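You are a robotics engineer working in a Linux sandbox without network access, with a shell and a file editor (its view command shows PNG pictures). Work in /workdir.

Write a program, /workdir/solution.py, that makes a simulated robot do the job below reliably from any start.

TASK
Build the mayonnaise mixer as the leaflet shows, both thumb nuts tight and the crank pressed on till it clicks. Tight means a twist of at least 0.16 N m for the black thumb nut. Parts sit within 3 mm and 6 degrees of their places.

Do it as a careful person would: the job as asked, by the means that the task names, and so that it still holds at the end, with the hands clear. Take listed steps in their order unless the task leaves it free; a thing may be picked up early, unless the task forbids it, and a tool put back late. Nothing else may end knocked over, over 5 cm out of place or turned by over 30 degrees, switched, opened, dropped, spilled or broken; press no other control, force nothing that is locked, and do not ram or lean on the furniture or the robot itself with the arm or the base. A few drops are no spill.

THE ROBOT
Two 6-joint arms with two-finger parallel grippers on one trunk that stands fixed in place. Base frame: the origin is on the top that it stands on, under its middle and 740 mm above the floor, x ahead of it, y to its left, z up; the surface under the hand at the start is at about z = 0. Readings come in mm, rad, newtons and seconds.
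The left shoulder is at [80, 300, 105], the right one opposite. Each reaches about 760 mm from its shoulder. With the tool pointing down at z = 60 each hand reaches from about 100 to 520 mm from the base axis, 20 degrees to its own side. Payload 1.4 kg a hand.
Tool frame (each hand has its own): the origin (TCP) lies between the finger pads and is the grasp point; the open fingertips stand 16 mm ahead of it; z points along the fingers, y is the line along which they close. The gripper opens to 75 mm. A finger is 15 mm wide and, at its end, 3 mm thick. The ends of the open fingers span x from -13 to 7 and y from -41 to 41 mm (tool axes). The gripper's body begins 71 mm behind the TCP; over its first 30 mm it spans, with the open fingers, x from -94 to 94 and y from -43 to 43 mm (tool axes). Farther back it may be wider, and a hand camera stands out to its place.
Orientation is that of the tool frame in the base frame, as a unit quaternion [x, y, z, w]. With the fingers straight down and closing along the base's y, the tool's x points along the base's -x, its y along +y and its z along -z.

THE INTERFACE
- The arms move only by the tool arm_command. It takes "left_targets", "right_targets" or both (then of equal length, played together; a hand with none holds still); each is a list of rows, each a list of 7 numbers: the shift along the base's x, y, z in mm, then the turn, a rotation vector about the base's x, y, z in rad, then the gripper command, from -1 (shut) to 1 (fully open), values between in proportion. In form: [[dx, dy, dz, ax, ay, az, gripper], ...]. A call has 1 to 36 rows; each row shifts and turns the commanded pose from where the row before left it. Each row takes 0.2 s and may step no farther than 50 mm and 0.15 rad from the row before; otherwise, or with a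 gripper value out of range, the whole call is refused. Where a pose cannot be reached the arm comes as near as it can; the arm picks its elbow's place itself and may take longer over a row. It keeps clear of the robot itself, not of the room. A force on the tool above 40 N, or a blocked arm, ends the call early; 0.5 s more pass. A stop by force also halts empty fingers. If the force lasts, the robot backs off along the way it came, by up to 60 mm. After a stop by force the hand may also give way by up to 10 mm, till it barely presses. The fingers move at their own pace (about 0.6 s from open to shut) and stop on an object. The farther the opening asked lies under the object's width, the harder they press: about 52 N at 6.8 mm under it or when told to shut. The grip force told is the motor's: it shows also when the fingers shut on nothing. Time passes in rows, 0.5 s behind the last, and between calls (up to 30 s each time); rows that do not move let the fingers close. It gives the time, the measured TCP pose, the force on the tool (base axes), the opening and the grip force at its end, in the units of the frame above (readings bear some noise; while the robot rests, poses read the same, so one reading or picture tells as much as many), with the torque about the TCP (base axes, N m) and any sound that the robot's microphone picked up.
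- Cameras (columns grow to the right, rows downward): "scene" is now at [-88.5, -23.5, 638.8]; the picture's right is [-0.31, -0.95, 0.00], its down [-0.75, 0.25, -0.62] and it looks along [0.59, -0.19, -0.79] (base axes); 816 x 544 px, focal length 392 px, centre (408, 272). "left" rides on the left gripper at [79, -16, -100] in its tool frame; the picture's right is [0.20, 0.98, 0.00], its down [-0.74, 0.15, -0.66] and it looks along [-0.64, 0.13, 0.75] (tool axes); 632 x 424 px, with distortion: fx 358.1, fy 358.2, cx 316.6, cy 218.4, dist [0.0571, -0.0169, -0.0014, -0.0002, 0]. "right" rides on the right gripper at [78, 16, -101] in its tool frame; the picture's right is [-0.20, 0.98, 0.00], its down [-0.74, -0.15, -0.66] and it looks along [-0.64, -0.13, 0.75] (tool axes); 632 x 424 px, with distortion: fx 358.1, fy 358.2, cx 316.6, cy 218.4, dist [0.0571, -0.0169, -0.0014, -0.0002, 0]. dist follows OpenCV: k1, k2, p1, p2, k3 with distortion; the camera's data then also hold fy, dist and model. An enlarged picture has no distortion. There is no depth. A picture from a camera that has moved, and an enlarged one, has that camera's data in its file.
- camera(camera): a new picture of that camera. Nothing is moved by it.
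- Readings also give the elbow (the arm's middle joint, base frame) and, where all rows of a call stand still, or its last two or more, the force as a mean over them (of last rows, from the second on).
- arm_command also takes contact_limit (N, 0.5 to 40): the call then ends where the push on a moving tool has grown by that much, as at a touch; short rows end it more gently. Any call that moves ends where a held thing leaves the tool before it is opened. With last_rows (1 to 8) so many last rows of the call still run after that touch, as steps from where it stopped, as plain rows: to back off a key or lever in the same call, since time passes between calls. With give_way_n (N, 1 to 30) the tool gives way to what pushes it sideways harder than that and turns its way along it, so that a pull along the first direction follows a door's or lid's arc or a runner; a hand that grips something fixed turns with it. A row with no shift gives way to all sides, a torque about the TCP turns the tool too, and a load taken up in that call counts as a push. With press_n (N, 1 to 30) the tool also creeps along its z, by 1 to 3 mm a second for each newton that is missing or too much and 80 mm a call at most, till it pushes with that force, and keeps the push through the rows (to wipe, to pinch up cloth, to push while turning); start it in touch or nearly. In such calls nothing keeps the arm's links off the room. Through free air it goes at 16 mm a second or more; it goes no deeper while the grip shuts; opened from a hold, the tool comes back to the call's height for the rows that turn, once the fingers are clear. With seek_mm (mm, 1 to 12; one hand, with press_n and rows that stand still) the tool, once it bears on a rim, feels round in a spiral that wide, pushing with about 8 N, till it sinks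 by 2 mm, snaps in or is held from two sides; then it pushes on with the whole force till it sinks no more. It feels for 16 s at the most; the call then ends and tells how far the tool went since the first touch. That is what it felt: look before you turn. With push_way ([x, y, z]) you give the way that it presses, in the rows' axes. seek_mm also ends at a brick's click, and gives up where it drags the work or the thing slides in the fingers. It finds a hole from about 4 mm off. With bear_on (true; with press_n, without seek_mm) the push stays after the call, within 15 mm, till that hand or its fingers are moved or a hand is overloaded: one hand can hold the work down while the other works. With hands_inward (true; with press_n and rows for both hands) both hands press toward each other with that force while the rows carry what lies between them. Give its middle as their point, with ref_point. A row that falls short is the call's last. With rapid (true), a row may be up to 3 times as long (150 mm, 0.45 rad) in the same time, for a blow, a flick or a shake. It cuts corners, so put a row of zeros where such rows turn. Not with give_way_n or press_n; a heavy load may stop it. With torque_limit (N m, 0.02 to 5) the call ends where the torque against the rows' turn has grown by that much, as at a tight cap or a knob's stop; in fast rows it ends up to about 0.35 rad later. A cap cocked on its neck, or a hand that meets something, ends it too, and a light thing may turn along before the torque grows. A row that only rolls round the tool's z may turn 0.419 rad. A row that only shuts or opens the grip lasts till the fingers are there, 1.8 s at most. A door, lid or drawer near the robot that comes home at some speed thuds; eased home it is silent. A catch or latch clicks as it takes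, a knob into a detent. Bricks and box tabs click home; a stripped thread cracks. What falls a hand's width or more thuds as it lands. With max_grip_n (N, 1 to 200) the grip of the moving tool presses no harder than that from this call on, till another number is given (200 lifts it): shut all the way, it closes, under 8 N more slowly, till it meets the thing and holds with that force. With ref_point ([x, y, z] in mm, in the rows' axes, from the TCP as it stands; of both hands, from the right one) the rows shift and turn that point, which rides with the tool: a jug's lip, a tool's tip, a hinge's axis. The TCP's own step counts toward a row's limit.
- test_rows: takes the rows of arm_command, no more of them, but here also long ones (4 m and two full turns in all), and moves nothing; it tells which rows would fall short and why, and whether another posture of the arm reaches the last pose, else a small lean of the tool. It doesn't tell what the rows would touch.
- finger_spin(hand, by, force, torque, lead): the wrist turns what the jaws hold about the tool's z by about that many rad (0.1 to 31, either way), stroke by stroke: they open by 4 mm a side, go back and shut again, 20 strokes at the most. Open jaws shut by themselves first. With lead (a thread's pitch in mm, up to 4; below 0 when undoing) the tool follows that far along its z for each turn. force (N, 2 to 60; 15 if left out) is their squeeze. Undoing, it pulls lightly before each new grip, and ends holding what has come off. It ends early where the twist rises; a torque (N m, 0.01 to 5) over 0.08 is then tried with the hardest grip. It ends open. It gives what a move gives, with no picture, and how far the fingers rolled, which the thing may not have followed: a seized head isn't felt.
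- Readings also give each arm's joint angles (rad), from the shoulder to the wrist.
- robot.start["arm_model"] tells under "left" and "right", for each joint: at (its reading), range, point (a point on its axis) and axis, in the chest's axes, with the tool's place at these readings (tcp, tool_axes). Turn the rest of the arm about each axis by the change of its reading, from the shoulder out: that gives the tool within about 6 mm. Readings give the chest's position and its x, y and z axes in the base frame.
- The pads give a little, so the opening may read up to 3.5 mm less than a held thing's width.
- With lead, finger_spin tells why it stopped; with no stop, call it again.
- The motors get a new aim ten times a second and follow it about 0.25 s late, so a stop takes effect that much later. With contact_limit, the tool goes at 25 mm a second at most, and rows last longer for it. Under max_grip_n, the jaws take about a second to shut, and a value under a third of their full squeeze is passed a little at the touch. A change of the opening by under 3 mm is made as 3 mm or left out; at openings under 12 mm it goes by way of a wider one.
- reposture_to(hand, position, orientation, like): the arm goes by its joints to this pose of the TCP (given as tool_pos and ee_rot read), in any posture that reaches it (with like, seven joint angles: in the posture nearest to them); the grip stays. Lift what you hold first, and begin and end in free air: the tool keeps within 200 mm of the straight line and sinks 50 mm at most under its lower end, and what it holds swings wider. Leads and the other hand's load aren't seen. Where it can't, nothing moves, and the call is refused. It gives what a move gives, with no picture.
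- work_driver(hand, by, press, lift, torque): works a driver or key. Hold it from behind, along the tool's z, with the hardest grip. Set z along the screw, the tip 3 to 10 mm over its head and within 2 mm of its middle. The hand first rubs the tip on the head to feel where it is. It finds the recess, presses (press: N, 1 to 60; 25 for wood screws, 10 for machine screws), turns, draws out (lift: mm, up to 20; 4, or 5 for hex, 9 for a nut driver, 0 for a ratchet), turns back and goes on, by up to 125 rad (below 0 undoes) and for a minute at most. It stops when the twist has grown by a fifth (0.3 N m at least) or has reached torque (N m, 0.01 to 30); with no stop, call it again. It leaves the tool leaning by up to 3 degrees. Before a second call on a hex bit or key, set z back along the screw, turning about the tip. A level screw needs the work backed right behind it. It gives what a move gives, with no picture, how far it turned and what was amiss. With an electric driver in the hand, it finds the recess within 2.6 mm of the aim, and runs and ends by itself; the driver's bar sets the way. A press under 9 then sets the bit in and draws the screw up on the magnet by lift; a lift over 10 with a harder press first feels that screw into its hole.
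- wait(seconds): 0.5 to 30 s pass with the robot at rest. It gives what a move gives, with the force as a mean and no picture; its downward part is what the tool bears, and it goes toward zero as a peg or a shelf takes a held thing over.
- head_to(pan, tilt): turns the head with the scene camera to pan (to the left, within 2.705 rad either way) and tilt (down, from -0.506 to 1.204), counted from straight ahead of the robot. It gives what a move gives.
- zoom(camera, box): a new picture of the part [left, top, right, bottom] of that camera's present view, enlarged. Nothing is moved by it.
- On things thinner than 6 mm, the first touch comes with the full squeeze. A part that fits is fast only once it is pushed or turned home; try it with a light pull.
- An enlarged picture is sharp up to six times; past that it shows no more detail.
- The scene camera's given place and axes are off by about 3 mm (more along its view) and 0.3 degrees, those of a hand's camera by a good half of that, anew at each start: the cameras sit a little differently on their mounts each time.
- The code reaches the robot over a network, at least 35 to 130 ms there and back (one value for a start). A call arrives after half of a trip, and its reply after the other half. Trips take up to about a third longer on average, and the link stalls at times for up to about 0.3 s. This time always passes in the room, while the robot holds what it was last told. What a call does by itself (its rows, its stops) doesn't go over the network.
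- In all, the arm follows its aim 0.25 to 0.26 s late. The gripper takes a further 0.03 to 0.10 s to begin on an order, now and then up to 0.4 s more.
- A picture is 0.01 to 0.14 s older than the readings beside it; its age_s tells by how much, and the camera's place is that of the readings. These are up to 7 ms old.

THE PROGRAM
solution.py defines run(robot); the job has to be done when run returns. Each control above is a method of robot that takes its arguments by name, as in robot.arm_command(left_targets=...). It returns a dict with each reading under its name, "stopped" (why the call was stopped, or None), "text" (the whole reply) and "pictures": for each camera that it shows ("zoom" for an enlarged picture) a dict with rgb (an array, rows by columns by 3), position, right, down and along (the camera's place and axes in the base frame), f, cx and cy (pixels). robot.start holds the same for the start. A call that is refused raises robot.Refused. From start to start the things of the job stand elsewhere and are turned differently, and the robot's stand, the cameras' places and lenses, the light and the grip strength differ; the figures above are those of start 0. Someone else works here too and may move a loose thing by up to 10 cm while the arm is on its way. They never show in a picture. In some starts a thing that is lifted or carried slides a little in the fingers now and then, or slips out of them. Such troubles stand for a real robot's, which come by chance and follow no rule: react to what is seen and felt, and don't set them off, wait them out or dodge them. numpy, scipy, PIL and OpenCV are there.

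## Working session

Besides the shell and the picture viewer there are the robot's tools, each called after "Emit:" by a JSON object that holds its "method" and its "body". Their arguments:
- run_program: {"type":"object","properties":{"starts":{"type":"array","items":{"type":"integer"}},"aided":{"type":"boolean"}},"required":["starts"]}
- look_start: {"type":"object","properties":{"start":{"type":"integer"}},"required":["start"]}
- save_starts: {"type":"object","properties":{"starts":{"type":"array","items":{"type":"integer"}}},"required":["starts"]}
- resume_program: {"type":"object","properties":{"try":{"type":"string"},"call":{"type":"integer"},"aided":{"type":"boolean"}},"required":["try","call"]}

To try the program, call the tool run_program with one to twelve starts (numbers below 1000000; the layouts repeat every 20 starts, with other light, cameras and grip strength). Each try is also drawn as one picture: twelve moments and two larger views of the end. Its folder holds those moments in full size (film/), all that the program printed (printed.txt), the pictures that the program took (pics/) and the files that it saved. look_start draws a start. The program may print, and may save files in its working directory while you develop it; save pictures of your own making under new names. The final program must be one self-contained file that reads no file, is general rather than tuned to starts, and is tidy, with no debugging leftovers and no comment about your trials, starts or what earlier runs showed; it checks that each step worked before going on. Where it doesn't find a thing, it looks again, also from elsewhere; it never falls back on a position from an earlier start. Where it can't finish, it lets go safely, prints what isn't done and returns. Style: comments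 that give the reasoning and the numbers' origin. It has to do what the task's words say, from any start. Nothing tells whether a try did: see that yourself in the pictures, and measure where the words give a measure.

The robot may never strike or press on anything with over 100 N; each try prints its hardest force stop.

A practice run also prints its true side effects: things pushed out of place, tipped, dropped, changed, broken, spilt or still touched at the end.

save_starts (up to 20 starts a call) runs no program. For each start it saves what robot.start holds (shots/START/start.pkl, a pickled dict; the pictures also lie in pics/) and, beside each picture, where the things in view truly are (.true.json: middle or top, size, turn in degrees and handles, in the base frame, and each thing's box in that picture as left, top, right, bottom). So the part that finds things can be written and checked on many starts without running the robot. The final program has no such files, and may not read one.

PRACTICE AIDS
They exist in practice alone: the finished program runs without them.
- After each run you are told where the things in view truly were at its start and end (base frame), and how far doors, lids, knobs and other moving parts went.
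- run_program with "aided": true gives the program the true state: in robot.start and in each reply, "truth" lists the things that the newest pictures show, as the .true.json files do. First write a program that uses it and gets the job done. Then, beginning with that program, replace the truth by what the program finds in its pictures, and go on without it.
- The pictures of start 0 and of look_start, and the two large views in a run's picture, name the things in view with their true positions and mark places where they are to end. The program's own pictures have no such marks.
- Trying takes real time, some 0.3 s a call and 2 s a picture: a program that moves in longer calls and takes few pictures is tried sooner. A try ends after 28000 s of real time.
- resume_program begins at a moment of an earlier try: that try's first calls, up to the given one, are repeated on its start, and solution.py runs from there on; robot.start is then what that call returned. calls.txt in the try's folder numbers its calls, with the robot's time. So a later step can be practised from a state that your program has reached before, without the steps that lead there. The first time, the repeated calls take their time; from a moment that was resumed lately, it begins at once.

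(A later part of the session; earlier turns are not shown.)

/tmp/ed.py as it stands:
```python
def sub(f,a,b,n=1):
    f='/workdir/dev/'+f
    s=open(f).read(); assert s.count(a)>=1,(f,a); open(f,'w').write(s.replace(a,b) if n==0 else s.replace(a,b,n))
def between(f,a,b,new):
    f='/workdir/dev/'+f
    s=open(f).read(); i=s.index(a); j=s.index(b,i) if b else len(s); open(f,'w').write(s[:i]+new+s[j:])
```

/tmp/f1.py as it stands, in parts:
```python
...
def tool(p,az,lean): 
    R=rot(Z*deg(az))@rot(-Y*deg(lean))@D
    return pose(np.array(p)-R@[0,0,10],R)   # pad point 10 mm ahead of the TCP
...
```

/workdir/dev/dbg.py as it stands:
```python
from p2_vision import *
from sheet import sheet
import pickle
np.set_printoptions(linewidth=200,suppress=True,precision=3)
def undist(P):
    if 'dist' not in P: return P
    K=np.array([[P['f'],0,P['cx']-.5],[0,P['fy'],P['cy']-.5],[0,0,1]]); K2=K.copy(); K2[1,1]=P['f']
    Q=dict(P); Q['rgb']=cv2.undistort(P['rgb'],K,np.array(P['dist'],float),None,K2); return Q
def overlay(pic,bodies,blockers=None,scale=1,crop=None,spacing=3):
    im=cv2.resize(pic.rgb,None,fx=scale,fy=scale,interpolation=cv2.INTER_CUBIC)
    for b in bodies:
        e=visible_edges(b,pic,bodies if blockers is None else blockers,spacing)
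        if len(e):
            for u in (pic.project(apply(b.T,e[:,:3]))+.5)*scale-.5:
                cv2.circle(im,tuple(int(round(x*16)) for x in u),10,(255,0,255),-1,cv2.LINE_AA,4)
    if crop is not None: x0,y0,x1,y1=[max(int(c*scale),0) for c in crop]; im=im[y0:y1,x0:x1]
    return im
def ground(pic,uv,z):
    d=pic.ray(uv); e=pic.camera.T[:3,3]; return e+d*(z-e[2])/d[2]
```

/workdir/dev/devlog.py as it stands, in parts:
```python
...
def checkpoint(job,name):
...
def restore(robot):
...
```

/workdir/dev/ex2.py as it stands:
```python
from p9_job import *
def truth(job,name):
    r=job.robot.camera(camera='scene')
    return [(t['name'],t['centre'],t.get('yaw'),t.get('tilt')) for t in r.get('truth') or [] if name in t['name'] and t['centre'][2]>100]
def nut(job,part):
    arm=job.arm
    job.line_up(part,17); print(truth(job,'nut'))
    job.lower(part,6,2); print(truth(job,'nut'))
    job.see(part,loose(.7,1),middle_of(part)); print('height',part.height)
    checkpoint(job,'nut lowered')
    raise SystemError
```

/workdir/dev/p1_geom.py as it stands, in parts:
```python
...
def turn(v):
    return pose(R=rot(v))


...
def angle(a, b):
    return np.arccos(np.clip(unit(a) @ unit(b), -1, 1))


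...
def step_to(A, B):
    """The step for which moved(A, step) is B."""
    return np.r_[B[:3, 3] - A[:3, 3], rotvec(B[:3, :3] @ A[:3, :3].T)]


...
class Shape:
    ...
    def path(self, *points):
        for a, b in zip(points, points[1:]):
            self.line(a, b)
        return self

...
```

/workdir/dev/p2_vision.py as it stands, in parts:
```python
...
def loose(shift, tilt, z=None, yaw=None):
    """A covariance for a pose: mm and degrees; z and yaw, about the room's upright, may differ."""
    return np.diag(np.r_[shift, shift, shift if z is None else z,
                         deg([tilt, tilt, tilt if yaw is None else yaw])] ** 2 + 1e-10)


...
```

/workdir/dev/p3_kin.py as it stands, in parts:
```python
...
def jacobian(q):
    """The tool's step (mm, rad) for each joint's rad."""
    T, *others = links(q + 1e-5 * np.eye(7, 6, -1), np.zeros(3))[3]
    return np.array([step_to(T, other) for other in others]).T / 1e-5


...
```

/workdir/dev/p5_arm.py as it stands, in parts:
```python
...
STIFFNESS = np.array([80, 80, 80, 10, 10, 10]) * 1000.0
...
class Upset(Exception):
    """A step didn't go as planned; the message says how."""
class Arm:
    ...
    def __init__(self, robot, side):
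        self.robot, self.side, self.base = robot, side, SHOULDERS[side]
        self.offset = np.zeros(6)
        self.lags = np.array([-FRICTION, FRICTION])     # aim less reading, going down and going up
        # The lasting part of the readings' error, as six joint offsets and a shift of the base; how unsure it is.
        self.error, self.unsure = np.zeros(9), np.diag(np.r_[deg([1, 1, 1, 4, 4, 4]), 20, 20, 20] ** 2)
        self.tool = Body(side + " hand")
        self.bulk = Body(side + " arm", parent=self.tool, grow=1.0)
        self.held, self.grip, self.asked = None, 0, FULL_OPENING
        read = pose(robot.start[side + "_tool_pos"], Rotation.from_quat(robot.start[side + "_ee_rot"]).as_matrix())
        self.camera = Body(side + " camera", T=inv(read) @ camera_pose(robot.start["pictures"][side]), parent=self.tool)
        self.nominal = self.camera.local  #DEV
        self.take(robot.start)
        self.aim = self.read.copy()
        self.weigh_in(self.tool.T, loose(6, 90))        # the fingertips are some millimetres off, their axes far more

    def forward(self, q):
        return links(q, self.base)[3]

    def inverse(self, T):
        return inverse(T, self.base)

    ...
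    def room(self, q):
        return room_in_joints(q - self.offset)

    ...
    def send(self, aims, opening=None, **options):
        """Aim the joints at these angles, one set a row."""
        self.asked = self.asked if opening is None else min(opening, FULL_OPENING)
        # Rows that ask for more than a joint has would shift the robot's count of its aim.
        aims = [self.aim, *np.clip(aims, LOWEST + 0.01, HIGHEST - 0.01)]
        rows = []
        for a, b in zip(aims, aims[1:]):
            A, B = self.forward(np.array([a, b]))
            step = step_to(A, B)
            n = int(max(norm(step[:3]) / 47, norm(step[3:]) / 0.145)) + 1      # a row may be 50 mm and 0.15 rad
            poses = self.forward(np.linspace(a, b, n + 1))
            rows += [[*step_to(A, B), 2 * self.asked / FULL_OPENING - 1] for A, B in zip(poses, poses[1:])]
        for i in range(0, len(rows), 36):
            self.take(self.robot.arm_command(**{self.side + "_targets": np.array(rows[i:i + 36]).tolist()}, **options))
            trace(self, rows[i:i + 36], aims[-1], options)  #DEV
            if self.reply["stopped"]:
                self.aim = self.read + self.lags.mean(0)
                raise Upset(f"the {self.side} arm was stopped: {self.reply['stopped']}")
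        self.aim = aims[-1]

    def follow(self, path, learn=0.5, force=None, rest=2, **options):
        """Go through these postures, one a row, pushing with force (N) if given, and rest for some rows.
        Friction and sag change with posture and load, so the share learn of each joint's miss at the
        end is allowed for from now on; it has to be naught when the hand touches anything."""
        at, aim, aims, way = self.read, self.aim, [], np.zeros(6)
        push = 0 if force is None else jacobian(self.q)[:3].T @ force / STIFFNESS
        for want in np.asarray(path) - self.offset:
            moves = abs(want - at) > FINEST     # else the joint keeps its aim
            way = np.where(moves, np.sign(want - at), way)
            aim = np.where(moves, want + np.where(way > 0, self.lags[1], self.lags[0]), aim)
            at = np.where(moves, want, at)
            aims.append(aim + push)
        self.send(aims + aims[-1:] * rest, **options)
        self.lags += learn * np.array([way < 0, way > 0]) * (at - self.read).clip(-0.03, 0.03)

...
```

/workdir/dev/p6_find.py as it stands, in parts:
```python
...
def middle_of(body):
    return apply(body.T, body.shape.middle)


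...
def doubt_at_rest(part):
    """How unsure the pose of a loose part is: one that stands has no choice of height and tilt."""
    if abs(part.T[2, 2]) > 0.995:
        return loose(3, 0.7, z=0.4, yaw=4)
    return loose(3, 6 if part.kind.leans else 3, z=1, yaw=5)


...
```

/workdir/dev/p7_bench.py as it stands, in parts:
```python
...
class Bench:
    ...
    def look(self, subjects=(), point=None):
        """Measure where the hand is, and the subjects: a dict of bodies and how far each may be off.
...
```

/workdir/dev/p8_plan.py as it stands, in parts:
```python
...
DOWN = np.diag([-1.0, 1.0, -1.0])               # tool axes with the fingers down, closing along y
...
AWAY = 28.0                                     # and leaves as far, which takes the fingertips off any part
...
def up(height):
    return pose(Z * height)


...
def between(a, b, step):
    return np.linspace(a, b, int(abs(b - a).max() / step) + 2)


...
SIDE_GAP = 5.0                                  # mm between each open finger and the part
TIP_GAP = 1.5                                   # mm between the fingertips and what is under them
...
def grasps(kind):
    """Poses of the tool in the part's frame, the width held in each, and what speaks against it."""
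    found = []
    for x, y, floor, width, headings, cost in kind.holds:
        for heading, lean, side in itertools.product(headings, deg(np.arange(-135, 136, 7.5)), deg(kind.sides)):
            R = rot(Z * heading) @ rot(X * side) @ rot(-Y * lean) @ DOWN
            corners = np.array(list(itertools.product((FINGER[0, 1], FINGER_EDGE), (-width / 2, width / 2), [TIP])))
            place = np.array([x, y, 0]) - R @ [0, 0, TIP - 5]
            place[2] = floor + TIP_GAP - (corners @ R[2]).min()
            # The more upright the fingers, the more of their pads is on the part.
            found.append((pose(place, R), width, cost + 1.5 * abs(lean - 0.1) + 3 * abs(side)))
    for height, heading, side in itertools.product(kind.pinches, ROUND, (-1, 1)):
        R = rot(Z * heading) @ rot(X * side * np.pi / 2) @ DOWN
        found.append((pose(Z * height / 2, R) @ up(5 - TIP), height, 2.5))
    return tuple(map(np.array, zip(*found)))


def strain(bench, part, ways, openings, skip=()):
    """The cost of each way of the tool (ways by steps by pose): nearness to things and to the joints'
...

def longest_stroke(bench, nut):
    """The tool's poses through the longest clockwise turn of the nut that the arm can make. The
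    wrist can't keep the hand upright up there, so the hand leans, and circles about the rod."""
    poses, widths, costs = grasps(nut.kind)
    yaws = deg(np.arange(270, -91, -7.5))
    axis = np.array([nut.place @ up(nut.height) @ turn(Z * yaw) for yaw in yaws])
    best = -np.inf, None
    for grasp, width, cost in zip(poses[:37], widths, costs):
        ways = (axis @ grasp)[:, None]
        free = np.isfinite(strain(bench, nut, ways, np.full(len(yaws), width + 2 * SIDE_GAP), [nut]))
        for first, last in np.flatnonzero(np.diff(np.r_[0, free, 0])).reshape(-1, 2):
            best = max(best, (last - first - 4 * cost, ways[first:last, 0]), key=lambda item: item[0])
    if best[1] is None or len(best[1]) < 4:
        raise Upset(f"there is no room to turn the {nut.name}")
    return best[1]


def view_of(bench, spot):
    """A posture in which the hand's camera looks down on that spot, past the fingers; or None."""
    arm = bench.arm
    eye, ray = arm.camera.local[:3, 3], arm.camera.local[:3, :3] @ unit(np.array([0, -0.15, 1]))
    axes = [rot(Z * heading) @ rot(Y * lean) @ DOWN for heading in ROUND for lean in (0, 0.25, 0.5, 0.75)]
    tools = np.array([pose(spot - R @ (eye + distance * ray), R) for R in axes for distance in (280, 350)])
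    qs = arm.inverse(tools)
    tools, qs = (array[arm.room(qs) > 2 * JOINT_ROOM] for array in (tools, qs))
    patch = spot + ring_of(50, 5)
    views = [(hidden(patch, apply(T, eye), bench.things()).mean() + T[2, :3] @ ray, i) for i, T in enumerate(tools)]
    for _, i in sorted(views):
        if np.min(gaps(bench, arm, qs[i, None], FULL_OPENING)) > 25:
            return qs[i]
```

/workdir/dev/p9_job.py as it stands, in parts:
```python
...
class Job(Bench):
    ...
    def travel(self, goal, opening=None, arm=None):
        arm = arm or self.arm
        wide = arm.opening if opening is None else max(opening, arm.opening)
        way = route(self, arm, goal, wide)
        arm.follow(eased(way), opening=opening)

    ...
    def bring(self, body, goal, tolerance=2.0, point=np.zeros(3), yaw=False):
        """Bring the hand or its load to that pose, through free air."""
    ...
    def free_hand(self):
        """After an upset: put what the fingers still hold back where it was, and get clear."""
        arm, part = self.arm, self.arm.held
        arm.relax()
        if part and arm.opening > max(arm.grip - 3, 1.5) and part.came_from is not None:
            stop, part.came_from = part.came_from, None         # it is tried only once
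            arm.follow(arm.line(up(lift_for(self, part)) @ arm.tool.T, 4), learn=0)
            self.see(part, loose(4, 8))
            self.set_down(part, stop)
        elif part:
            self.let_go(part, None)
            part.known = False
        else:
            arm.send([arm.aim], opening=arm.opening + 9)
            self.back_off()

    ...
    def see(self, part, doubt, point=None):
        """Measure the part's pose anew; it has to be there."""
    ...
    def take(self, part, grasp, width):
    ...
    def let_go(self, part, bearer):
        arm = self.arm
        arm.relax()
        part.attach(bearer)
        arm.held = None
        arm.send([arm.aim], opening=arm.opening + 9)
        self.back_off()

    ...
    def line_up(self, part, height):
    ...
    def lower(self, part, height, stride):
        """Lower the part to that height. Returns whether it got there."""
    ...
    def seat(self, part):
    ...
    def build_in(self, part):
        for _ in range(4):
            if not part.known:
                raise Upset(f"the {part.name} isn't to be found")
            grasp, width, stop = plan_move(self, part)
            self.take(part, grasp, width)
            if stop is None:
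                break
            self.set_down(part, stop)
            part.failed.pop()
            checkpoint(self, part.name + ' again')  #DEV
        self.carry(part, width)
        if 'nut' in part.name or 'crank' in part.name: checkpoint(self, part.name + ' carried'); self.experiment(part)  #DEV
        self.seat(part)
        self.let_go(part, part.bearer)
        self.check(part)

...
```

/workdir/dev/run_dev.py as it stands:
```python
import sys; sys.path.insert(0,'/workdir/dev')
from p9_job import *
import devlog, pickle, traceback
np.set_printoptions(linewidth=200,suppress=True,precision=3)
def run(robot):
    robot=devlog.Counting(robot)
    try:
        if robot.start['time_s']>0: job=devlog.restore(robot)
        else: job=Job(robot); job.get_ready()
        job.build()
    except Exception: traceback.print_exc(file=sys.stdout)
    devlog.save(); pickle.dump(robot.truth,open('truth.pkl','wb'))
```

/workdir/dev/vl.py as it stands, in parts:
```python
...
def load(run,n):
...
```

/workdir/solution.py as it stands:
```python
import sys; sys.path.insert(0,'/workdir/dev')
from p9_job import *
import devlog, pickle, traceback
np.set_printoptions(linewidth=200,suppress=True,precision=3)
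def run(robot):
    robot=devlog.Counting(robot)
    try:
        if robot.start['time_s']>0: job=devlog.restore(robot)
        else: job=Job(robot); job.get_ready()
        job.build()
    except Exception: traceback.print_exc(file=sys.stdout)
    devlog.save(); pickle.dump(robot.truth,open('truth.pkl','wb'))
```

View /tmp/s.jpg

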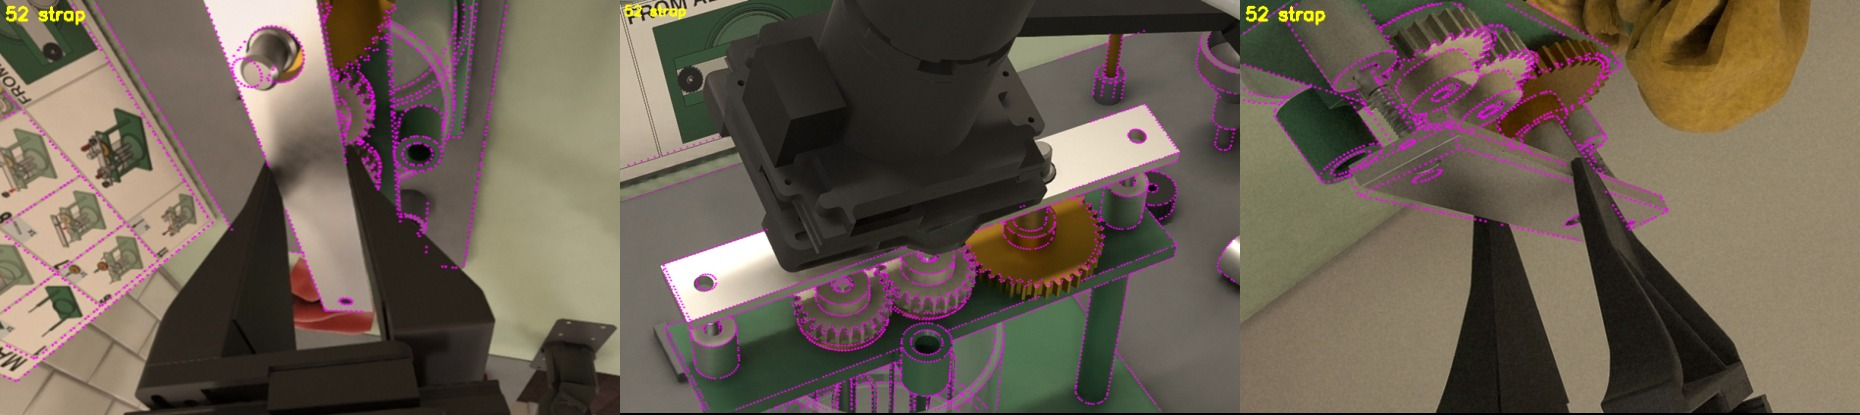

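```bash
cd /workdir; python - <<'E'
import sys; sys.path.insert(0,'/tmp')
from ed import *
sub('p8_plan.py','''            R = rot(Z * heading) @ rot(X * side) @ rot(-Y * lean) @ DOWN
            corners''','''            if floor + TIP_GAP + width * abs(side) > kind.shape.skin[:, 2].max() - 3:
                continue                        # the higher finger would miss it
            R = rot(Z * heading) @ rot(X * side) @ rot(-Y * lean) @ DOWN
            corners''')
sub('p9_job.py','''        self.let_go(part, None)
        self.see(part, loose(2, 4))''','''        self.let_go(part, None)
        part.T = stop
        self.see(part, doubt_at_rest(part))''')
sub('p9_job.py',"if 'nut' in part.name or","if 'strap' in part.name or 'nut' in part.name or")
sub('p9_job.py',"        self.seat(part)\n        self.let_go","        if 'strap' not in part.name:  #DEV\n            self.seat(part)\n        self.let_go")
E
cat >> dev/ex2.py <<'E'
def seek(job,part,mm=4,n=8):
    arm=job.arm; a0=arm.read.copy()
    r=job.robot.arm_command(right_targets=[[0,0,0,0,0,0,2*arm.asked/75-1]]*2,press_n=n,seek_mm=mm,push_way=[0,0,-1]); t0=arm.reply['time_s']; arm.take(r)
    print([l for l in r['text'].splitlines() if not l.startswith(('left_','right_el','chest','head','truth'))][:12],round(r['time_s']-t0,1))
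    print('height',part.height,'aim-read',arm.aim-arm.read,'lags',arm.lags.mean(0),abs(arm.lags).mean(0))
    r=job.robot.wait(seconds=1); arm.take(r); print('after wait',part.height,r['right_ft_force'])
    arm.aim=arm.read.copy()
def probe(job):
    arm=job.arm
    for s in (1,-1):
        arm.send([arm.aim+s*0.04*np.array([0,0,0,0,0,1])]*3); print('aim-read',arm.aim-arm.read)
def strap(job,part):
    arm=job.arm
    job.line_up(part,44); job.lower(part,37,3); job.line_up(part,31); job.lower(part,28,3)
    seek(job,part)
    job.see(part,loose(.7,1),middle_of(part)); print('height',part.height)
    if part.height>15:
        seek(job,part); job.see(part,loose(.7,1),middle_of(part)); print('height',part.height)
    if part.height>5:
        seek(job,part); job.see(part,loose(.7,1),middle_of(part)); print('height',part.height)
    if part.height>5: raise SystemError
E
grep -n "== strap" runs/018_start3/printed.txt | head -1; sed -n '374,377p' runs/018_start3/calls.txt
```

```text
3:== strap  call 375  t 494  real 151
374 493.3 s wait
375 494.4 s wait
376 502.0 s arm_command
377 502.1 s camera
```

Emit:
{"method": "resume_program", "body": {"try": "017_start3", "call": 374, "aided": true}}

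```text
start 3: the program ran to its end; ended at 621 s after 110 calls; force stops 0; side effects: mixer nut1 is still touched; picture: runs/019_start3/film.png
truly, at the start (base frame, mm): mixer jar middle [424.0, 21.0, 65.0], turned -70.0 degrees; mixer bridge middle [499.0, -245.0, 26.0], turned -90.0 degrees; wire beater middle [290.0, 40.0, 76.0], turned -90.0 degrees; small gear middle [193.0, -406.0, 7.0], turned -84.0 degrees; wire beater middle [485.0, -96.0, 76.0], turned 31.0 degrees; small gear middle [271.0, -445.0, 19.0], turned 40.0 degrees; large gear middle [497.0, -410.0, 41.0], turned 131.0 degrees; gear strap middle [425.0, -245.0, 23.0], turned -90.0 degrees; oil funnel middle [435.0, -518.0, 49.0], turned 32.0 degrees; drip pin middle [500.0, -480.0, 50.0], turned -90.0 degrees; black thumb nut middle [207.0, -458.0, 8.0], turned -129.0 degrees; black thumb nut middle [410.0, -451.0, 20.0], turned 111.0 degrees; mixer crank middle [339.0, -489.0, 23.0], turned -76.0 degrees; red napkin middle [481.0, 226.0, 18.0], its own corners [[499.0, 219.0, 8.0], [533.0, 145.0, 10.0], [459.0, 111.0, 1.0], [379.0, 328.0, 1.0]], 33% lying open; blue peg tin middle [270.0, 290.0, 15.0], turned -90.0 degrees; clothes peg middle [260.0, 195.0, 6.0], turned -90.0 degrees
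truly, at the end (base frame, mm): mixer jar middle [306.0, -234.0, 79.0], turned -110.0 degrees; mixer bridge middle [295.0, -255.0, 154.0], turned -90.0 degrees; wire beater middle [306.0, -255.0, 104.0], turned -135.0 degrees; small gear middle [307.0, -217.0, 159.0], turned 15.0 degrees; wire beater middle [306.0, -217.0, 104.0], turned 47.0 degrees; small gear middle [306.0, -255.0, 159.0], turned 99.0 degrees; large gear middle [305.0, -303.0, 180.0], turned 154.0 degrees; gear strap middle [305.0, -254.0, 171.0], turned -90.0 degrees; oil funnel middle [435.0, -518.0, 49.0], turned 32.0 degrees; drip pin middle [500.0, -480.0, 50.0], turned -90.0 degrees; black thumb nut middle [207.0, -458.0, 8.0], turned -129.0 degrees; black thumb nut middle [304.0, -160.0, 193.0], turned 139.0 degrees; mixer crank middle [339.0, -489.0, 23.0], turned -76.0 degrees; mixer stand middle [305.0, -255.0, 100.0], turned -90.0 degrees; grey drying board middle [385.0, -255.0, 24.0], turned -90.0 degrees; red napkin middle [481.0, 226.0, 18.0], its own corners [[499.0, 219.0, 8.0], [533.0, 145.0, 10.0], [459.0, 111.0, 1.0], [379.0, 328.0, 1.0]], 33% lying open
 t 596  real 115
      bring [  0.2  -0.4 -15. ] [ 1.1  0.7 -0. ]
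      bring [ 1.3  0.3 -2.7] [-0.2  0.6 -0.2]
      bring [-0.6 -0.6  1.6] [-0.   0.1 -0.1]
      bring [-0.3 -0.3  1.9] [ 0.  -0.1 -0.1]
      trim [-0.6 -0.5  2.1] [ 0.1 -0.1 -0.1]
    look 17 sure 0.99 hand [ 0.1  0.2 -1. ] offset [ 0.4 -0.4  0.8  4.   0.3 -3.3] {'left thumb nut': 1.0}
      part [ 0.4  0.2 -1.3] [-0.1  0.2  0.2] at [ 303.1 -153.6  195.5]
    lined up? [-0.9 -0.8  3.5] [ 0.2 -0.3 -0. ]
      bring [-0.9 -0.8  3.5] [ 0.2 -0.3 -0. ]
      bring [ 1.2  1.1 -1. ] [-0.   0.1  0.1]
      trim [ 1.2  1.1 -1. ] [-0.   0.1  0.1]
      trim [-0.5  0.1 -2.4] [-0.3  0.4  0.1]
    look 18 sure 0.99 hand [-0.1  0.  -0.8] offset [ 0.4 -0.5  1.   3.8  0.2 -3.3] {'left thumb nut': 1.05}
      part [ 0.1  0.1 -0.9] [0.1 0.2 0. ] at [ 302.7 -154.5  200.4]
    lined up? [-0.6 -0.  -1.5] [-0.3  0.3 -0. ]
      trim [-0.6 -0.  -1.5] [-0.3  0.3 -0. ]
[('black thumb nut', [304.0, -159.0, 202.0], 139.0, 1)]
      lower 17.9 [-1.7 -0.7] [2.7, 1.3, 2.5]
      lower 15.8 [-0.3 -0.3] [2.1, 2.2, 2.9]
      lower 16.0 [-1.4 -1. ] [2.8, 1.2, 1.9]
      lower 12.7 [0.9 0.3] [2.0, 1.2, 2.8]
      lower 11.6 [-0.2 -0.2] [2.0, 2.1, 2.7]
      lower 11.9 [-0.4  0.3] [1.9, 1.3, 2.5]
      lower 10.9 [-0.4 -0.4] [2.1, 1.2, 3.3]
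      lower 10.9 [-0.4 -0.4] [1.7, 1.1, 2.3]
      lower 11.0 [-0.7  0.1] [2.4, 1.0, 4.9]
[('black thumb nut', [304.0, -159.0, 194.0], 139.0, 1)]
    look 19 sure 0.99 hand [ 0.3 -0.1  0. ] offset [ 0.4 -0.3  0.9  3.9  0.2 -3.4] {'left thumb nut': 1.02}
      part [ 0.3 -0.1  0.1] [0.1 0.  0.1] at [ 303.2 -154.7  193. ]
height 11.036674808927785
== nut lowered  call 484  t 620  real 149
Traceback (most recent call last):
  File "solution.py", line 10, in run
    job.build()
    ~~~~~~~~~^^
  File "/workdir/dev/p9_job.py", line 288, in build
    self.build_in(part)
    ~~~~~~~~~~~~~^^^^^^
  File "/workdir/dev/p9_job.py", line 270, in build_in
    if 'strap' in part.name or 'nut' in part.name or 'crank' in part.name: checkpoint(self, part.name + ' carried'); self.experiment(part)  #DEV
                                                                                                                     ~~~~~~~~~~~~~~~^^^^^^
  File "/workdir/dev/p9_job.py", line 277, in experiment
    import ex2; getattr(ex2, part.name.split()[-1])(self, part)  #DEV
                ~~~~~~~~~~~~~~~~~~~~~~~~~~~~~~~~~~~^^^^^^^^^^^^
  File "/workdir/dev/ex2.py", line 11, in nut
    raise SystemError
SystemError
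```

```bash
cd /workdir; awk '/strap carried/,/look 17/' runs/019_start3/printed.txt | cut -c1-900 | grep -v "bring\|trim" | head -70
```

```text
== strap carried  call 391  t 521  real 24
    look 5 sure 0.95 hand [-0.1 -1.3 -0.3] offset [-0.7 -0.2  0.1  4.5 -0.5 -3.6] {'strap': 0.87}
      part [-0.2 -1.5 -0.6] [-0.1  0.1 -0.3] at [ 302.2 -250.6  212.9]
    lined up? [-0.4  1.3  2.1] [ 0.3 -0.1  0.2]
    look 6 sure 0.96 hand [ 0.2 -0.2 -0.6] offset [-0.6 -0.2  0.3  4.4 -0.4 -3.5] {'strap': 0.87}
      part [ 0.2 -0.3 -0.8] [-0.2  0.  -0.1] at [ 302.3 -250.1  212.9]
    lined up? [-0.4  0.7  2.1] [ 0.2 -0.2  0.1]
    look 7 sure 0.95 hand [-0.6  0.1 -0.6] offset [-0.6 -0.4  0.5  4.3 -0.5 -3.5] {'strap': 0.89}
      part [-0.6  0.2 -0.6] [-0.   0.2 -0. ] at [ 301.  -248.2  215.5]
    lined up? [ 0.8 -1.1 -0.5] [-0.1 -0.   0.1]
    look 8 sure 0.91 hand [ 0.9 -0.2 -0.9] offset [-0.4 -0.1  0.5  4.2 -0.2 -3.3] {'strap': 0.89}
      part [ 0.8 -0.2 -0.8] [-0.2  0.2 -0.2] at [ 302.9 -250.3  215.2]
    lined up? [-1.1  1.1 -0.2] [0.7 0.1 0.4]
      lower 43.3 [-0.3 -0.3] [1.3, -0.7, 1.6]
      lower 41.8 [-0.3  0.4] [1.8, -0.3, 1.4]
      lower 41.3 [ 0.4 -0.1] [1.7, -0.2, 1.0]
      lower 36.9 [1.7 0. ] [1.7, -0.1, 1.6]
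    look 9 sure 0.94 hand [ 0.7  1.5 -0.6] offset [ 0.3  0.2  0.3  4.2  0.2 -3.2] {'strap': 1.04}
      part [ 0.7  1.  -0.9] [0.1 0.4 0.5] at [ 302.9 -248.4  202.1]
    lined up? [-1.  -0.9 -0.1] [-0.4 -0.5 -0.4]
    look 10 sure 0.94 hand [-0.2  0.6  0.1] offset [ 0.4  0.1  0.3  4.2  0.1 -3.2] {'strap': 1.0}
      part [-0.   0.5  0. ] [ 0.1 -0.1  0. ] at [ 301.7 -249.   202.2]
    lined up? [ 0.2 -0.3 -0.2] [-0.5 -0.7 -0.2]
      lower 29.0 [-0.2 -0.3] [2.1, -1.1, 2.2]
['time_s: 557.8', 'right_tool_pos: [304.7, -260.2, 193.4]', 'right_ee_rot: [0.709, 0.68, 0.17, 0.078]', 'right_ft_force: [-1.1, -0.3, 2.1]', 'right_mean force: [0.68, -0.66, 4.94]', 'right_torque: [-0.05, 0.03, 0.09]', 'right_opening: 27.6', 'right_finger_force: 52.2', 'right_joint angles: [-0.127, -0.393, 0.0, 1.951, 1.244, 1.405, 1.513]', "right joints allow a turn about the tool's z of: [0.524, -3.84]", 'the right tool went since the first touch: [0.5, 0.4, -24.6]', 'stopped in row 2 (right hand): it sank and bears again, or is held from two sides; the commanded pose is now the measured one'] 4.8
height 1.3541310576937917 aim-read [-0.002  0.049 -0.149  0.116  0.014  0.003] lags [-0.    -0.008  0.001 -0.01  -0.004  0.003] [0.004 0.017 0.018 0.022 0.018 0.014]
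after wait 1.3541310576937917 [0.2, -0.3, 1.4]
    look 11 sure 0.85 hand [ 0.6 -1.6  0.9] offset [-0.1  0.2  0.2  4.3  0.1 -3.2] {'strap': 1.14}
      part [ 0.3 -1.3  1.2] [ 1.3 -0.3  0.2] at [ 303.7 -249.5  173.6]
height 2.5942951202892743
      tries [0.63, 0.95]
    look 12 sure 0.92 hand [-0.9  1.2  1. ] offset [-0.   0.   0.1  4.4 -0.3 -3.4] {'strap': 0.95}
      part [-0.8 -1.  -3.2] [-1.1  4.4  0.8] at [ 303.3 -250.3  170.6]
   seated [ 1.2  -0.88 -0.34  0.01 -0.04  0.01]
== left thumb nut  call 441  t 568  real 91
   grasp [-3.  0. 21.] [ 0.27 -0.01 -0.96] q [-0.43  0.32  1.81  0.77  1.47 -0.42]
    look 13 sure 1.04 hand [-0.   2.3  0.6] offset [-0.1 -0.6  0.7  4.  -1.  -3.3] {'left thumb nut': 1.17}
      part [0.  0.5 0.1] [ 0.  -0.2  0.1] at [ 407.5 -445.2   20.1]
    look 14 sure 1.03 hand [-0.3 -1.  -0.1] offset [-0.2 -0.5  0.7  4.1 -0.9 -3.1] {'left thumb nut': 1.17}
      part [-0.2  0.2  0.1] [ 0. -0.  0.] at [ 407.3 -445.    20.2]
   opening 24.8 26.6 52.0
    look 15 sure 1.05 hand [-1.6 -1.  -2.6] offset [-0.3 -0.3  1.   3.8 -0.6 -3.1] {'left thumb nut': 1.13}
      part [-0.9 -1.1 -2.7] [ 0.3  0.9 -0.2] at [ 406.8 -446.2   34.3]
    look 16 sure 1.02 hand [-0.8  0.2  2.3] offset [ 0.3 -0.2  0.3  4.4  0.2 -3.1] {'left thumb nut': 1.01}
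      part [-0.4  0.   2.1] [-1.  -0.7  0.4] at [ 301.7 -154.   214.4]
== left thumb nut carried  call 457  t 596  real 115
    look 17 sure 0.99 hand [ 0.1  0.2 -1. ] offset [ 0.4 -0.4  0.8  4.   0.3 -3.3] {'left thumb nut': 1.0}
```

```bash
cd /workdir; python - <<'E'
import sys; sys.path.insert(0,'/tmp')
from ed import *
sub('p5_arm.py','self.aim = self.read + self.lags.mean(0)\n                raise','self.aim = self.read.copy()\n                raise')
sub('run_dev.py',"job=devlog.restore(robot)\n","job=devlog.restore(robot); import ex2; ex2.go(job)\n")
E
cp dev/run_dev.py solution.py
cat > dev/ex2.py <<'E'
from p9_job import *
def truth(job,name):
    r=job.robot.camera(camera='scene')
    return [(t['centre'],t.get('yaw'),t.get('tilt')) for t in r.get('truth') or [] if name in t['name'] and t['centre'][2]>100]
def rep(arm,tag):
    r=arm.reply; J=jacobian(arm.q); tw=(STIFFNESS*(arm.aim-arm.read)); w=np.linalg.solve(J.T,tw)
    print(tag,'t',r['time_s'],'F',r['right_ft_force'],'M',r['right_torque'],'op',arm.opening,r['right_finger_force'],'lag',(1000*(arm.aim-arm.read)).round(),'Mz',round(w[5]/1000,3))
def go(job):
    arm=job.arm; nut=arm.held
    yaw=lambda T: np.arctan2(T[1,1],T[0,1])
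    st=longest_stroke(job,nut); print('stroke',np.degrees([yaw(st[0]),yaw(st[-1]),yaw(arm.tool.T)]),np.degrees(angle(st[0][:3,2],-Z)))
    A=nut.place
    path=arm.inverse(np.array([A@turn(-Z*a)@inv(A)@arm.tool.T for a in deg(np.arange(1,9)*7.5)]))
    path=path[:np.argmin(np.r_[arm.room(path)>.03,False])]; print(len(path))
    arm.follow(path,learn=0,force=-3*Z); rep(arm,'first'); print(truth(job,'nut'))
    job.let_go(nut,nut.bearer); print(truth(job,'nut'))
    job.see(nut,loose(1,1),middle_of(nut)); print('height',nut.height)
    for block in range(4):
        st=longest_stroke(job,nut); qs=arm.inverse(st)
        if not block: job.travel(arm.inverse(st[0]@up(-25)),36); job.look()
        job.bring(arm.tool,st[0],2)
        for k in range(3):
            arm.send([arm.aim],opening=0,max_grip_n=[8,12,16,8][block]); 
            arm.follow(qs[1:],learn=0); rep(arm,'turn')
            arm.send([arm.aim],opening=36)
            print('   ',truth(job,'nut'))
            arm.follow(qs[-3::-1],learn=0.3); rep(arm,'back')
        job.see(nut,loose(1,1),middle_of(nut)); print('height',nut.height)
    checkpoint(job,'nut 12')
    raise SystemError
E
```

```text
(no output)
```

Emit:
{"method": "resume_program", "body": {"try": "019_start3", "call": 484, "aided": true}}

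```text
start 3: the program ran to its end; ended at 637 s after 12 calls; force stops 0; side effects: mixer nut1 is still touched; picture: runs/020_start3/film.png
truly, at the start (base frame, mm): mixer jar middle [424.0, 21.0, 65.0], turned -70.0 degrees; mixer bridge middle [499.0, -245.0, 26.0], turned -90.0 degrees; wire beater middle [290.0, 40.0, 76.0], turned -90.0 degrees; small gear middle [193.0, -406.0, 7.0], turned -84.0 degrees; wire beater middle [485.0, -96.0, 76.0], turned 31.0 degrees; small gear middle [271.0, -445.0, 19.0], turned 40.0 degrees; large gear middle [497.0, -410.0, 41.0], turned 131.0 degrees; gear strap middle [425.0, -245.0, 23.0], turned -90.0 degrees; oil funnel middle [435.0, -518.0, 49.0], turned 32.0 degrees; drip pin middle [500.0, -480.0, 50.0], turned -90.0 degrees; black thumb nut middle [207.0, -458.0, 8.0], turned -129.0 degrees; black thumb nut middle [410.0, -451.0, 20.0], turned 111.0 degrees; mixer crank middle [339.0, -489.0, 23.0], turned -76.0 degrees; red napkin middle [481.0, 226.0, 18.0], its own corners [[499.0, 219.0, 8.0], [533.0, 145.0, 10.0], [459.0, 111.0, 1.0], [379.0, 328.0, 1.0]], 33% lying open; blue peg tin middle [270.0, 290.0, 15.0], turned -90.0 degrees; clothes peg middle [260.0, 195.0, 6.0], turned -90.0 degrees
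truly, at the end (base frame, mm): mixer jar middle [306.0, -234.0, 79.0], turned -110.0 degrees; mixer bridge middle [295.0, -255.0, 154.0], turned -90.0 degrees; wire beater middle [306.0, -255.0, 104.0], turned -135.0 degrees; small gear middle [306.0, -217.0, 159.0], turned 15.0 degrees; wire beater middle [306.0, -217.0, 104.0], turned 47.0 degrees; small gear middle [306.0, -255.0, 159.0], turned 99.0 degrees; large gear middle [305.0, -303.0, 180.0], turned 154.0 degrees; gear strap middle [305.0, -254.0, 171.0], turned -90.0 degrees; oil funnel middle [435.0, -518.0, 49.0], turned 32.0 degrees; drip pin middle [500.0, -480.0, 50.0], turned -90.0 degrees; black thumb nut middle [207.0, -458.0, 8.0], turned -129.0 degrees; black thumb nut middle [305.0, -160.0, 188.0], turned 78.0 degrees; mixer crank middle [339.0, -489.0, 23.0], turned -76.0 degrees; mixer stand middle [305.0, -255.0, 100.0], turned -90.0 degrees; grey drying board middle [385.0, -255.0, 24.0], turned -90.0 degrees; red napkin middle [481.0, 226.0, 18.0], its own corners [[499.0, 219.0, 8.0], [533.0, 145.0, 10.0], [459.0, 111.0, 1.0], [379.0, 328.0, 1.0]], 33% lying open
restoring /workdir/states/620.5_75.pkl 0.0
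joint mismatch [ 0.001  0.007 -0.003  0.003  0.002  0.005]
stroke [-172.582   52.418  120.709] 29.966273548727585
8
first t 623.4 F [-1.0, -3.3, -1.7] M [0.33, 0.1, 0.08] op 24.6 52.5 lag [ 12.  24. -25.  33.  21.  13.] Mz -0.587
[([305.0, -160.0, 188.0], 78.0, 0)]
[([305.0, -160.0, 188.0], 78.0, 0)]
    look 1 sure 0.91 hand [0.8 0.5 1.3] offset [ 0.2  0.   0.2  4.4  0.1 -2.9] {'left thumb nut': 0.91}
      part [-0.6  1.9 -1.3] [0.2 0.1 0. ] at [ 301.7 -154.1  189.3]
height 7.389289227871927
    look 2 sure 1.02 hand [-0.8  1.5  1. ] offset [ 0.9 -0.1  0.1  4.3  0.6 -2.6] {}
      bring [-15.6  -3.9 -25.2] [-1.9  4.  -0. ]
Traceback (most recent call last):
  File "solution.py", line 8, in run
    if robot.start['time_s']>0: job=devlog.restore(robot); import ex2; ex2.go(job)
                                                                       ~~~~~~^^^^^
  File "/workdir/dev/ex2.py", line 21, in go
    job.bring(arm.tool,st[0],2)
    ~~~~~~~~~^^^^^^^^^^^^^^^^^^
  File "/workdir/dev/p9_job.py", line 46, in bring
    raise Upset("something is in the hand's way")
p5_arm.Upset: something is in the hand's way
```

```bash
cd /workdir; grep -v "bring\|trim" runs/020_start3/printed.txt | cut -c1-200 | head -40
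```

```text
restoring /workdir/states/620.5_75.pkl 0.0
joint mismatch [ 0.001  0.007 -0.003  0.003  0.002  0.005]
stroke [-172.582   52.418  120.709] 29.966273548727585
8
first t 623.4 F [-1.0, -3.3, -1.7] M [0.33, 0.1, 0.08] op 24.6 52.5 lag [ 12.  24. -25.  33.  21.  13.] Mz -0.587
[([305.0, -160.0, 188.0], 78.0, 0)]
[([305.0, -160.0, 188.0], 78.0, 0)]
    look 1 sure 0.91 hand [0.8 0.5 1.3] offset [ 0.2  0.   0.2  4.4  0.1 -2.9] {'left thumb nut': 0.91}
      part [-0.6  1.9 -1.3] [0.2 0.1 0. ] at [ 301.7 -154.1  189.3]
height 7.389289227871927
    look 2 sure 1.02 hand [-0.8  1.5  1. ] offset [ 0.9 -0.1  0.1  4.3  0.6 -2.6] {}
Traceback (most recent call last):
  File "solution.py", line 8, in run
    if robot.start['time_s']>0: job=devlog.restore(robot); import ex2; ex2.go(job)
                                                                       ~~~~~~^^^^^
  File "/workdir/dev/ex2.py", line 21, in go
    raise Upset("something is in the hand's way")
p5_arm.Upset: something is in the hand's way
```

```bash
cd /workdir; python - <<'E'
import pickle,numpy as np
np.set_printoptions(linewidth=200,suppress=True,precision=3)
C=pickle.load(open('runs/020_start3/calls.pkl','rb'))
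for c in C: print(c['t'],c['n'],c['T'][:3,3].round(1),c['T'][:3,2].round(2),c['read'],c['aim']-c['read'],c['F'],c['opening'])
print(C[-1]['lags'])
E
python dev/vl.py 20 1,2 2 640; python - <<'E'
import cv2
a=cv2.imread('/tmp/s.jpg'); f=cv2.imread('/workdir/runs/020_start3/film.png')[600:]
cv2.imwrite('/tmp/s.jpg',cv2.vconcat([cv2.resize(a,(1280,a.shape[0]*1280//a.shape[1])),f]))
E
```

```text
623.4 11 [ 299.4 -154.   202.4] [ 0.23 -0.14 -0.96] [ 0.56  -0.012  1.487  1.463  1.812  1.126] [ 0.012  0.024 -0.025  0.033  0.021  0.013] [-1.0, -3.3, -1.7] 24.6
624.3 1 [ 299.6 -154.1  203.4] [ 0.24 -0.14 -0.96] [ 0.559 -0.014  1.485  1.463  1.812  1.127] [-0.002  0.006 -0.013  0.006 -0.005 -0.003] [0.9, 0.4, -1.5] 24.6
625.2 1 [ 300.5 -154.4  203.7] [ 0.24 -0.14 -0.96] [ 0.557 -0.014  1.484  1.461  1.813  1.126] [ 0.     0.006 -0.012  0.008 -0.006 -0.002] [-0.1, -0.4, 0.0] 33.8
626.8 5 [ 301.9 -150.   217.1] [ 0.25 -0.13 -0.96] [0.567 0.007 1.407 1.508 1.813 1.143] [ 0.007  0.016 -0.026  0.018 -0.006  0.009] [-1.5, -2.1, -3.3] 33.8
635.0 30 [ 318.9 -155.   226.1] [ 0.03  0.29 -0.96] [ 0.508  0.016  1.368  1.503  1.325 -1.121] [-0.007  0.026 -0.04   0.023 -0.019 -0.019] [-3.2, -1.0, -2.4] 36.8
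637.2 7 [ 310.7 -154.8  216.4] [ 0.05  0.3  -0.95] [ 0.517 -0.042  1.473  1.44   1.325 -1.112] [ 0.008  0.018  0.022  0.02  -0.025  0.017] [2.0, 0.2, 10.0] 36.6
[[-0.008 -0.016 -0.036 -0.016 -0.02  -0.018]
 [ 0.004  0.025  0.002  0.043  0.012  0.012]]
```

View /tmp/s.jpg

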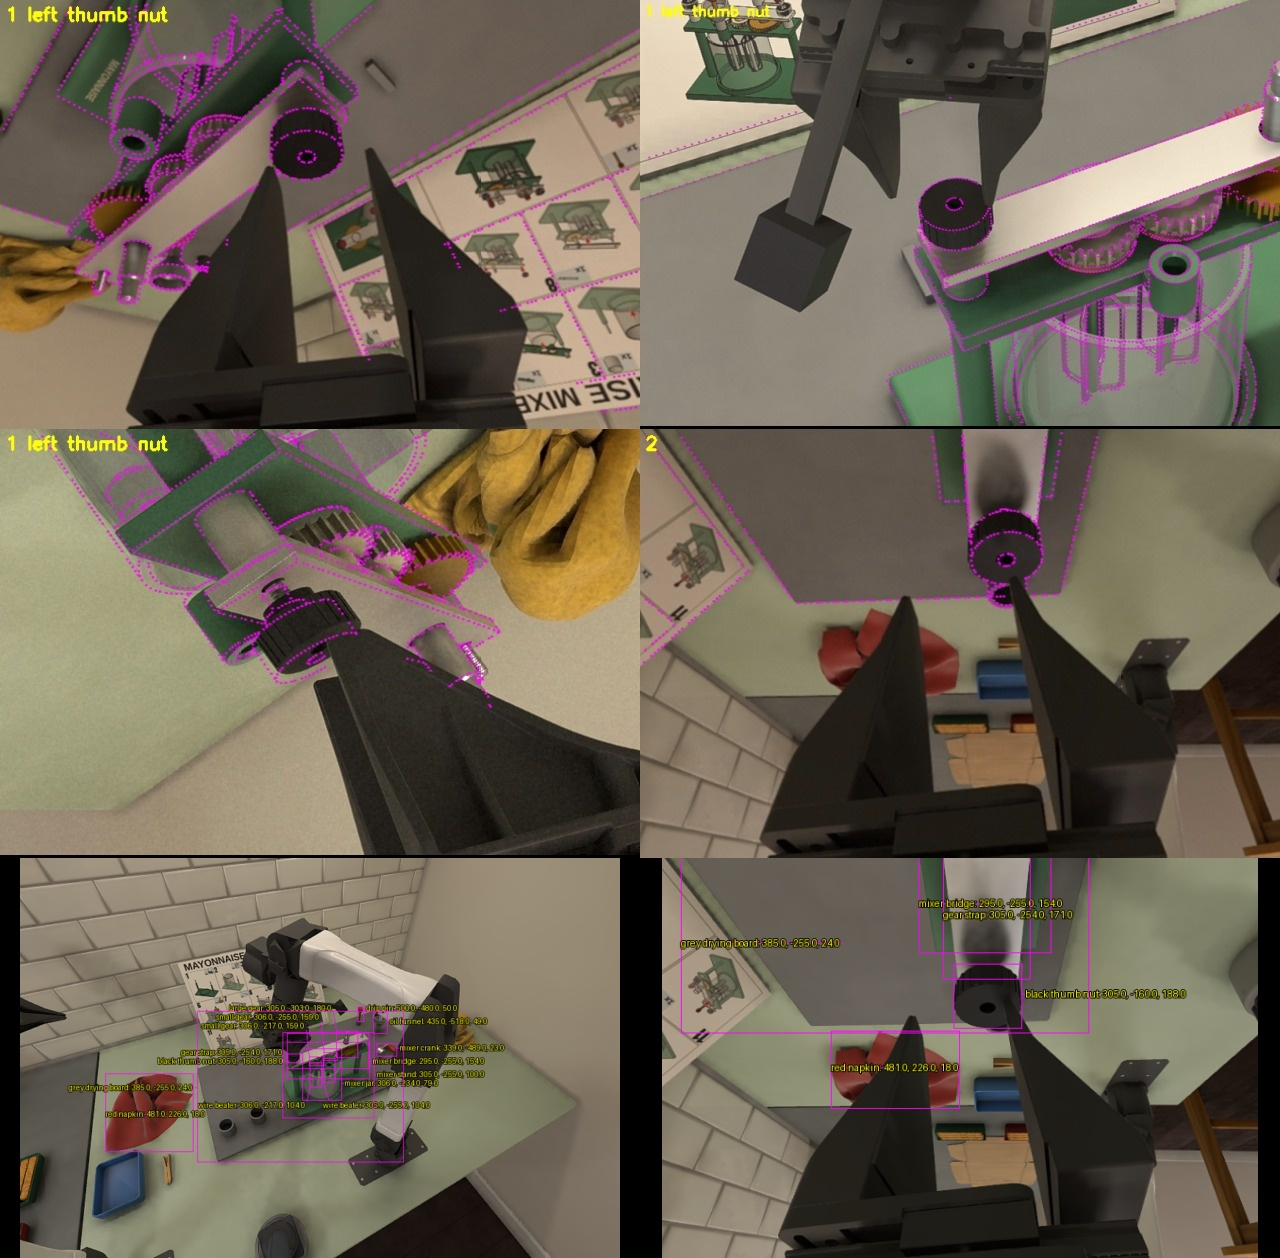

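```bash
cd /workdir; python - <<'E'
import sys; sys.path.insert(0,'/tmp')
from ed import *
between('p8_plan.py','def longest_stroke','def view_of','''def longest_stroke(bench, nut):
    """The tool's poses, with the nut right down, through the longest clockwise turn that the arm can
    make; and at which of them it comes and goes. The wrist can't keep the hand upright up there,
    so the hand leans, and circles about the rod."""
    poses, widths, costs = grasps(nut.kind)
    turns = np.array([nut.place @ turn(Z * yaw) for yaw in deg(np.arange(270, -91, -7.5))])
    opening, best = np.full(len(turns), widths[0] + 2 * SIDE_GAP), (3, None, None)
    for grasp, cost in zip(poses[12:25], costs[12:25]):         # those of one heading that lean by up to 45 degrees
        tools = turns @ grasp
        high = up(max(nut.height, 0)) @ tools
        free = np.isfinite(strain(bench, nut, np.stack([tools, high], 1), opening, [nut]))
        doors = strain(bench, nut, np.stack([high, high @ up(-AWAY)], 1), opening, [nut])
        for first, last in np.flatnonzero(np.diff(np.r_[0, free, 0])).reshape(-1, 2):
            if np.isfinite(doors[first:last].min()) and last - first - 4 * cost > best[0]:
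                best = last - first - 4 * cost, tools[first:last], doors[first:last].argmin()
    if best[1] is None:
        raise Upset(f"there is no room to turn the {nut.name}")
    return best[1:]


''')
sub('p9_job.py','''        wide = arm.opening if''','''        if arm.room(goal) < 0:
            raise Upset(f"the {arm.side} arm can't get there")
        wide = arm.opening if''')
sub('p5_arm.py','''        self.lags += learn * np.array([way < 0, way > 0]) * (at - self.read).clip(-0.03, 0.03)''','''        way[self.aim != aims[-1]] = 0           # a joint at its end tells nothing
        self.lags += learn * np.array([way < 0, way > 0]) * (at - self.read).clip(-0.03, 0.03)''')
E
python - <<'E'
s=open('/workdir/dev/ex2.py').read()
i=s.index('    st=longest_stroke(job,nut); print(')
s=s[:i]+'''    A=nut.place
    path=arm.inverse(np.array([A@turn(-Z*a)@inv(A)@arm.tool.T for a in deg(np.arange(1,9)*7.5)]))
    path=path[:np.argmin(np.r_[arm.room(path)>.03,False])]; print(len(path))
    arm.follow(path,learn=0,force=-3*Z); rep(arm,'first'); print(truth(job,'nut'))
    job.let_go(nut,nut.bearer); print(truth(job,'nut'))
    job.see(nut,loose(3,1),middle_of(nut)); print('height',nut.height)
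    st,door=longest_stroke(job,nut); print('stroke',len(st),door,np.degrees([yaw(st[0]),yaw(st[-1]),yaw(arm.tool.T)]),np.degrees(angle(st[0][:3,2],-Z)))
    job.travel(arm.inverse(up(nut.height)@st[door]@up(-AWAY)),36); job.look()
    job.bring(arm.tool,up(nut.height)@st[door]@up(-AWAY),2)
    job.bring(arm.tool,up(nut.height)@st[door],2)
    arm.follow(arm.inverse(up(nut.height)@st[door::-1]))
    for block in range(8):
        qs=arm.inverse(up(max(nut.height-.5,0))@st)
        for k in range(3):
            arm.send([arm.aim],opening=0,max_grip_n=[8,12,8,8,8,8,8,8][block]); 
            arm.follow(qs[1:],learn=0); rep(arm,'turn')
            arm.send([arm.aim],opening=36)
            print('   ',truth(job,'nut'))
            arm.follow(qs[-3::-1],learn=0.3); print('    back',step_to(arm.tool.T,arm.forward(qs[0]))[:3].round(1))
        job.see(nut,loose(1,1),middle_of(nut)); print('height',nut.height)
        checkpoint(job,'nut block')
    raise SystemError
'''
open('/workdir/dev/ex2.py','w').write(s)
E
```

```text
(no output)
```

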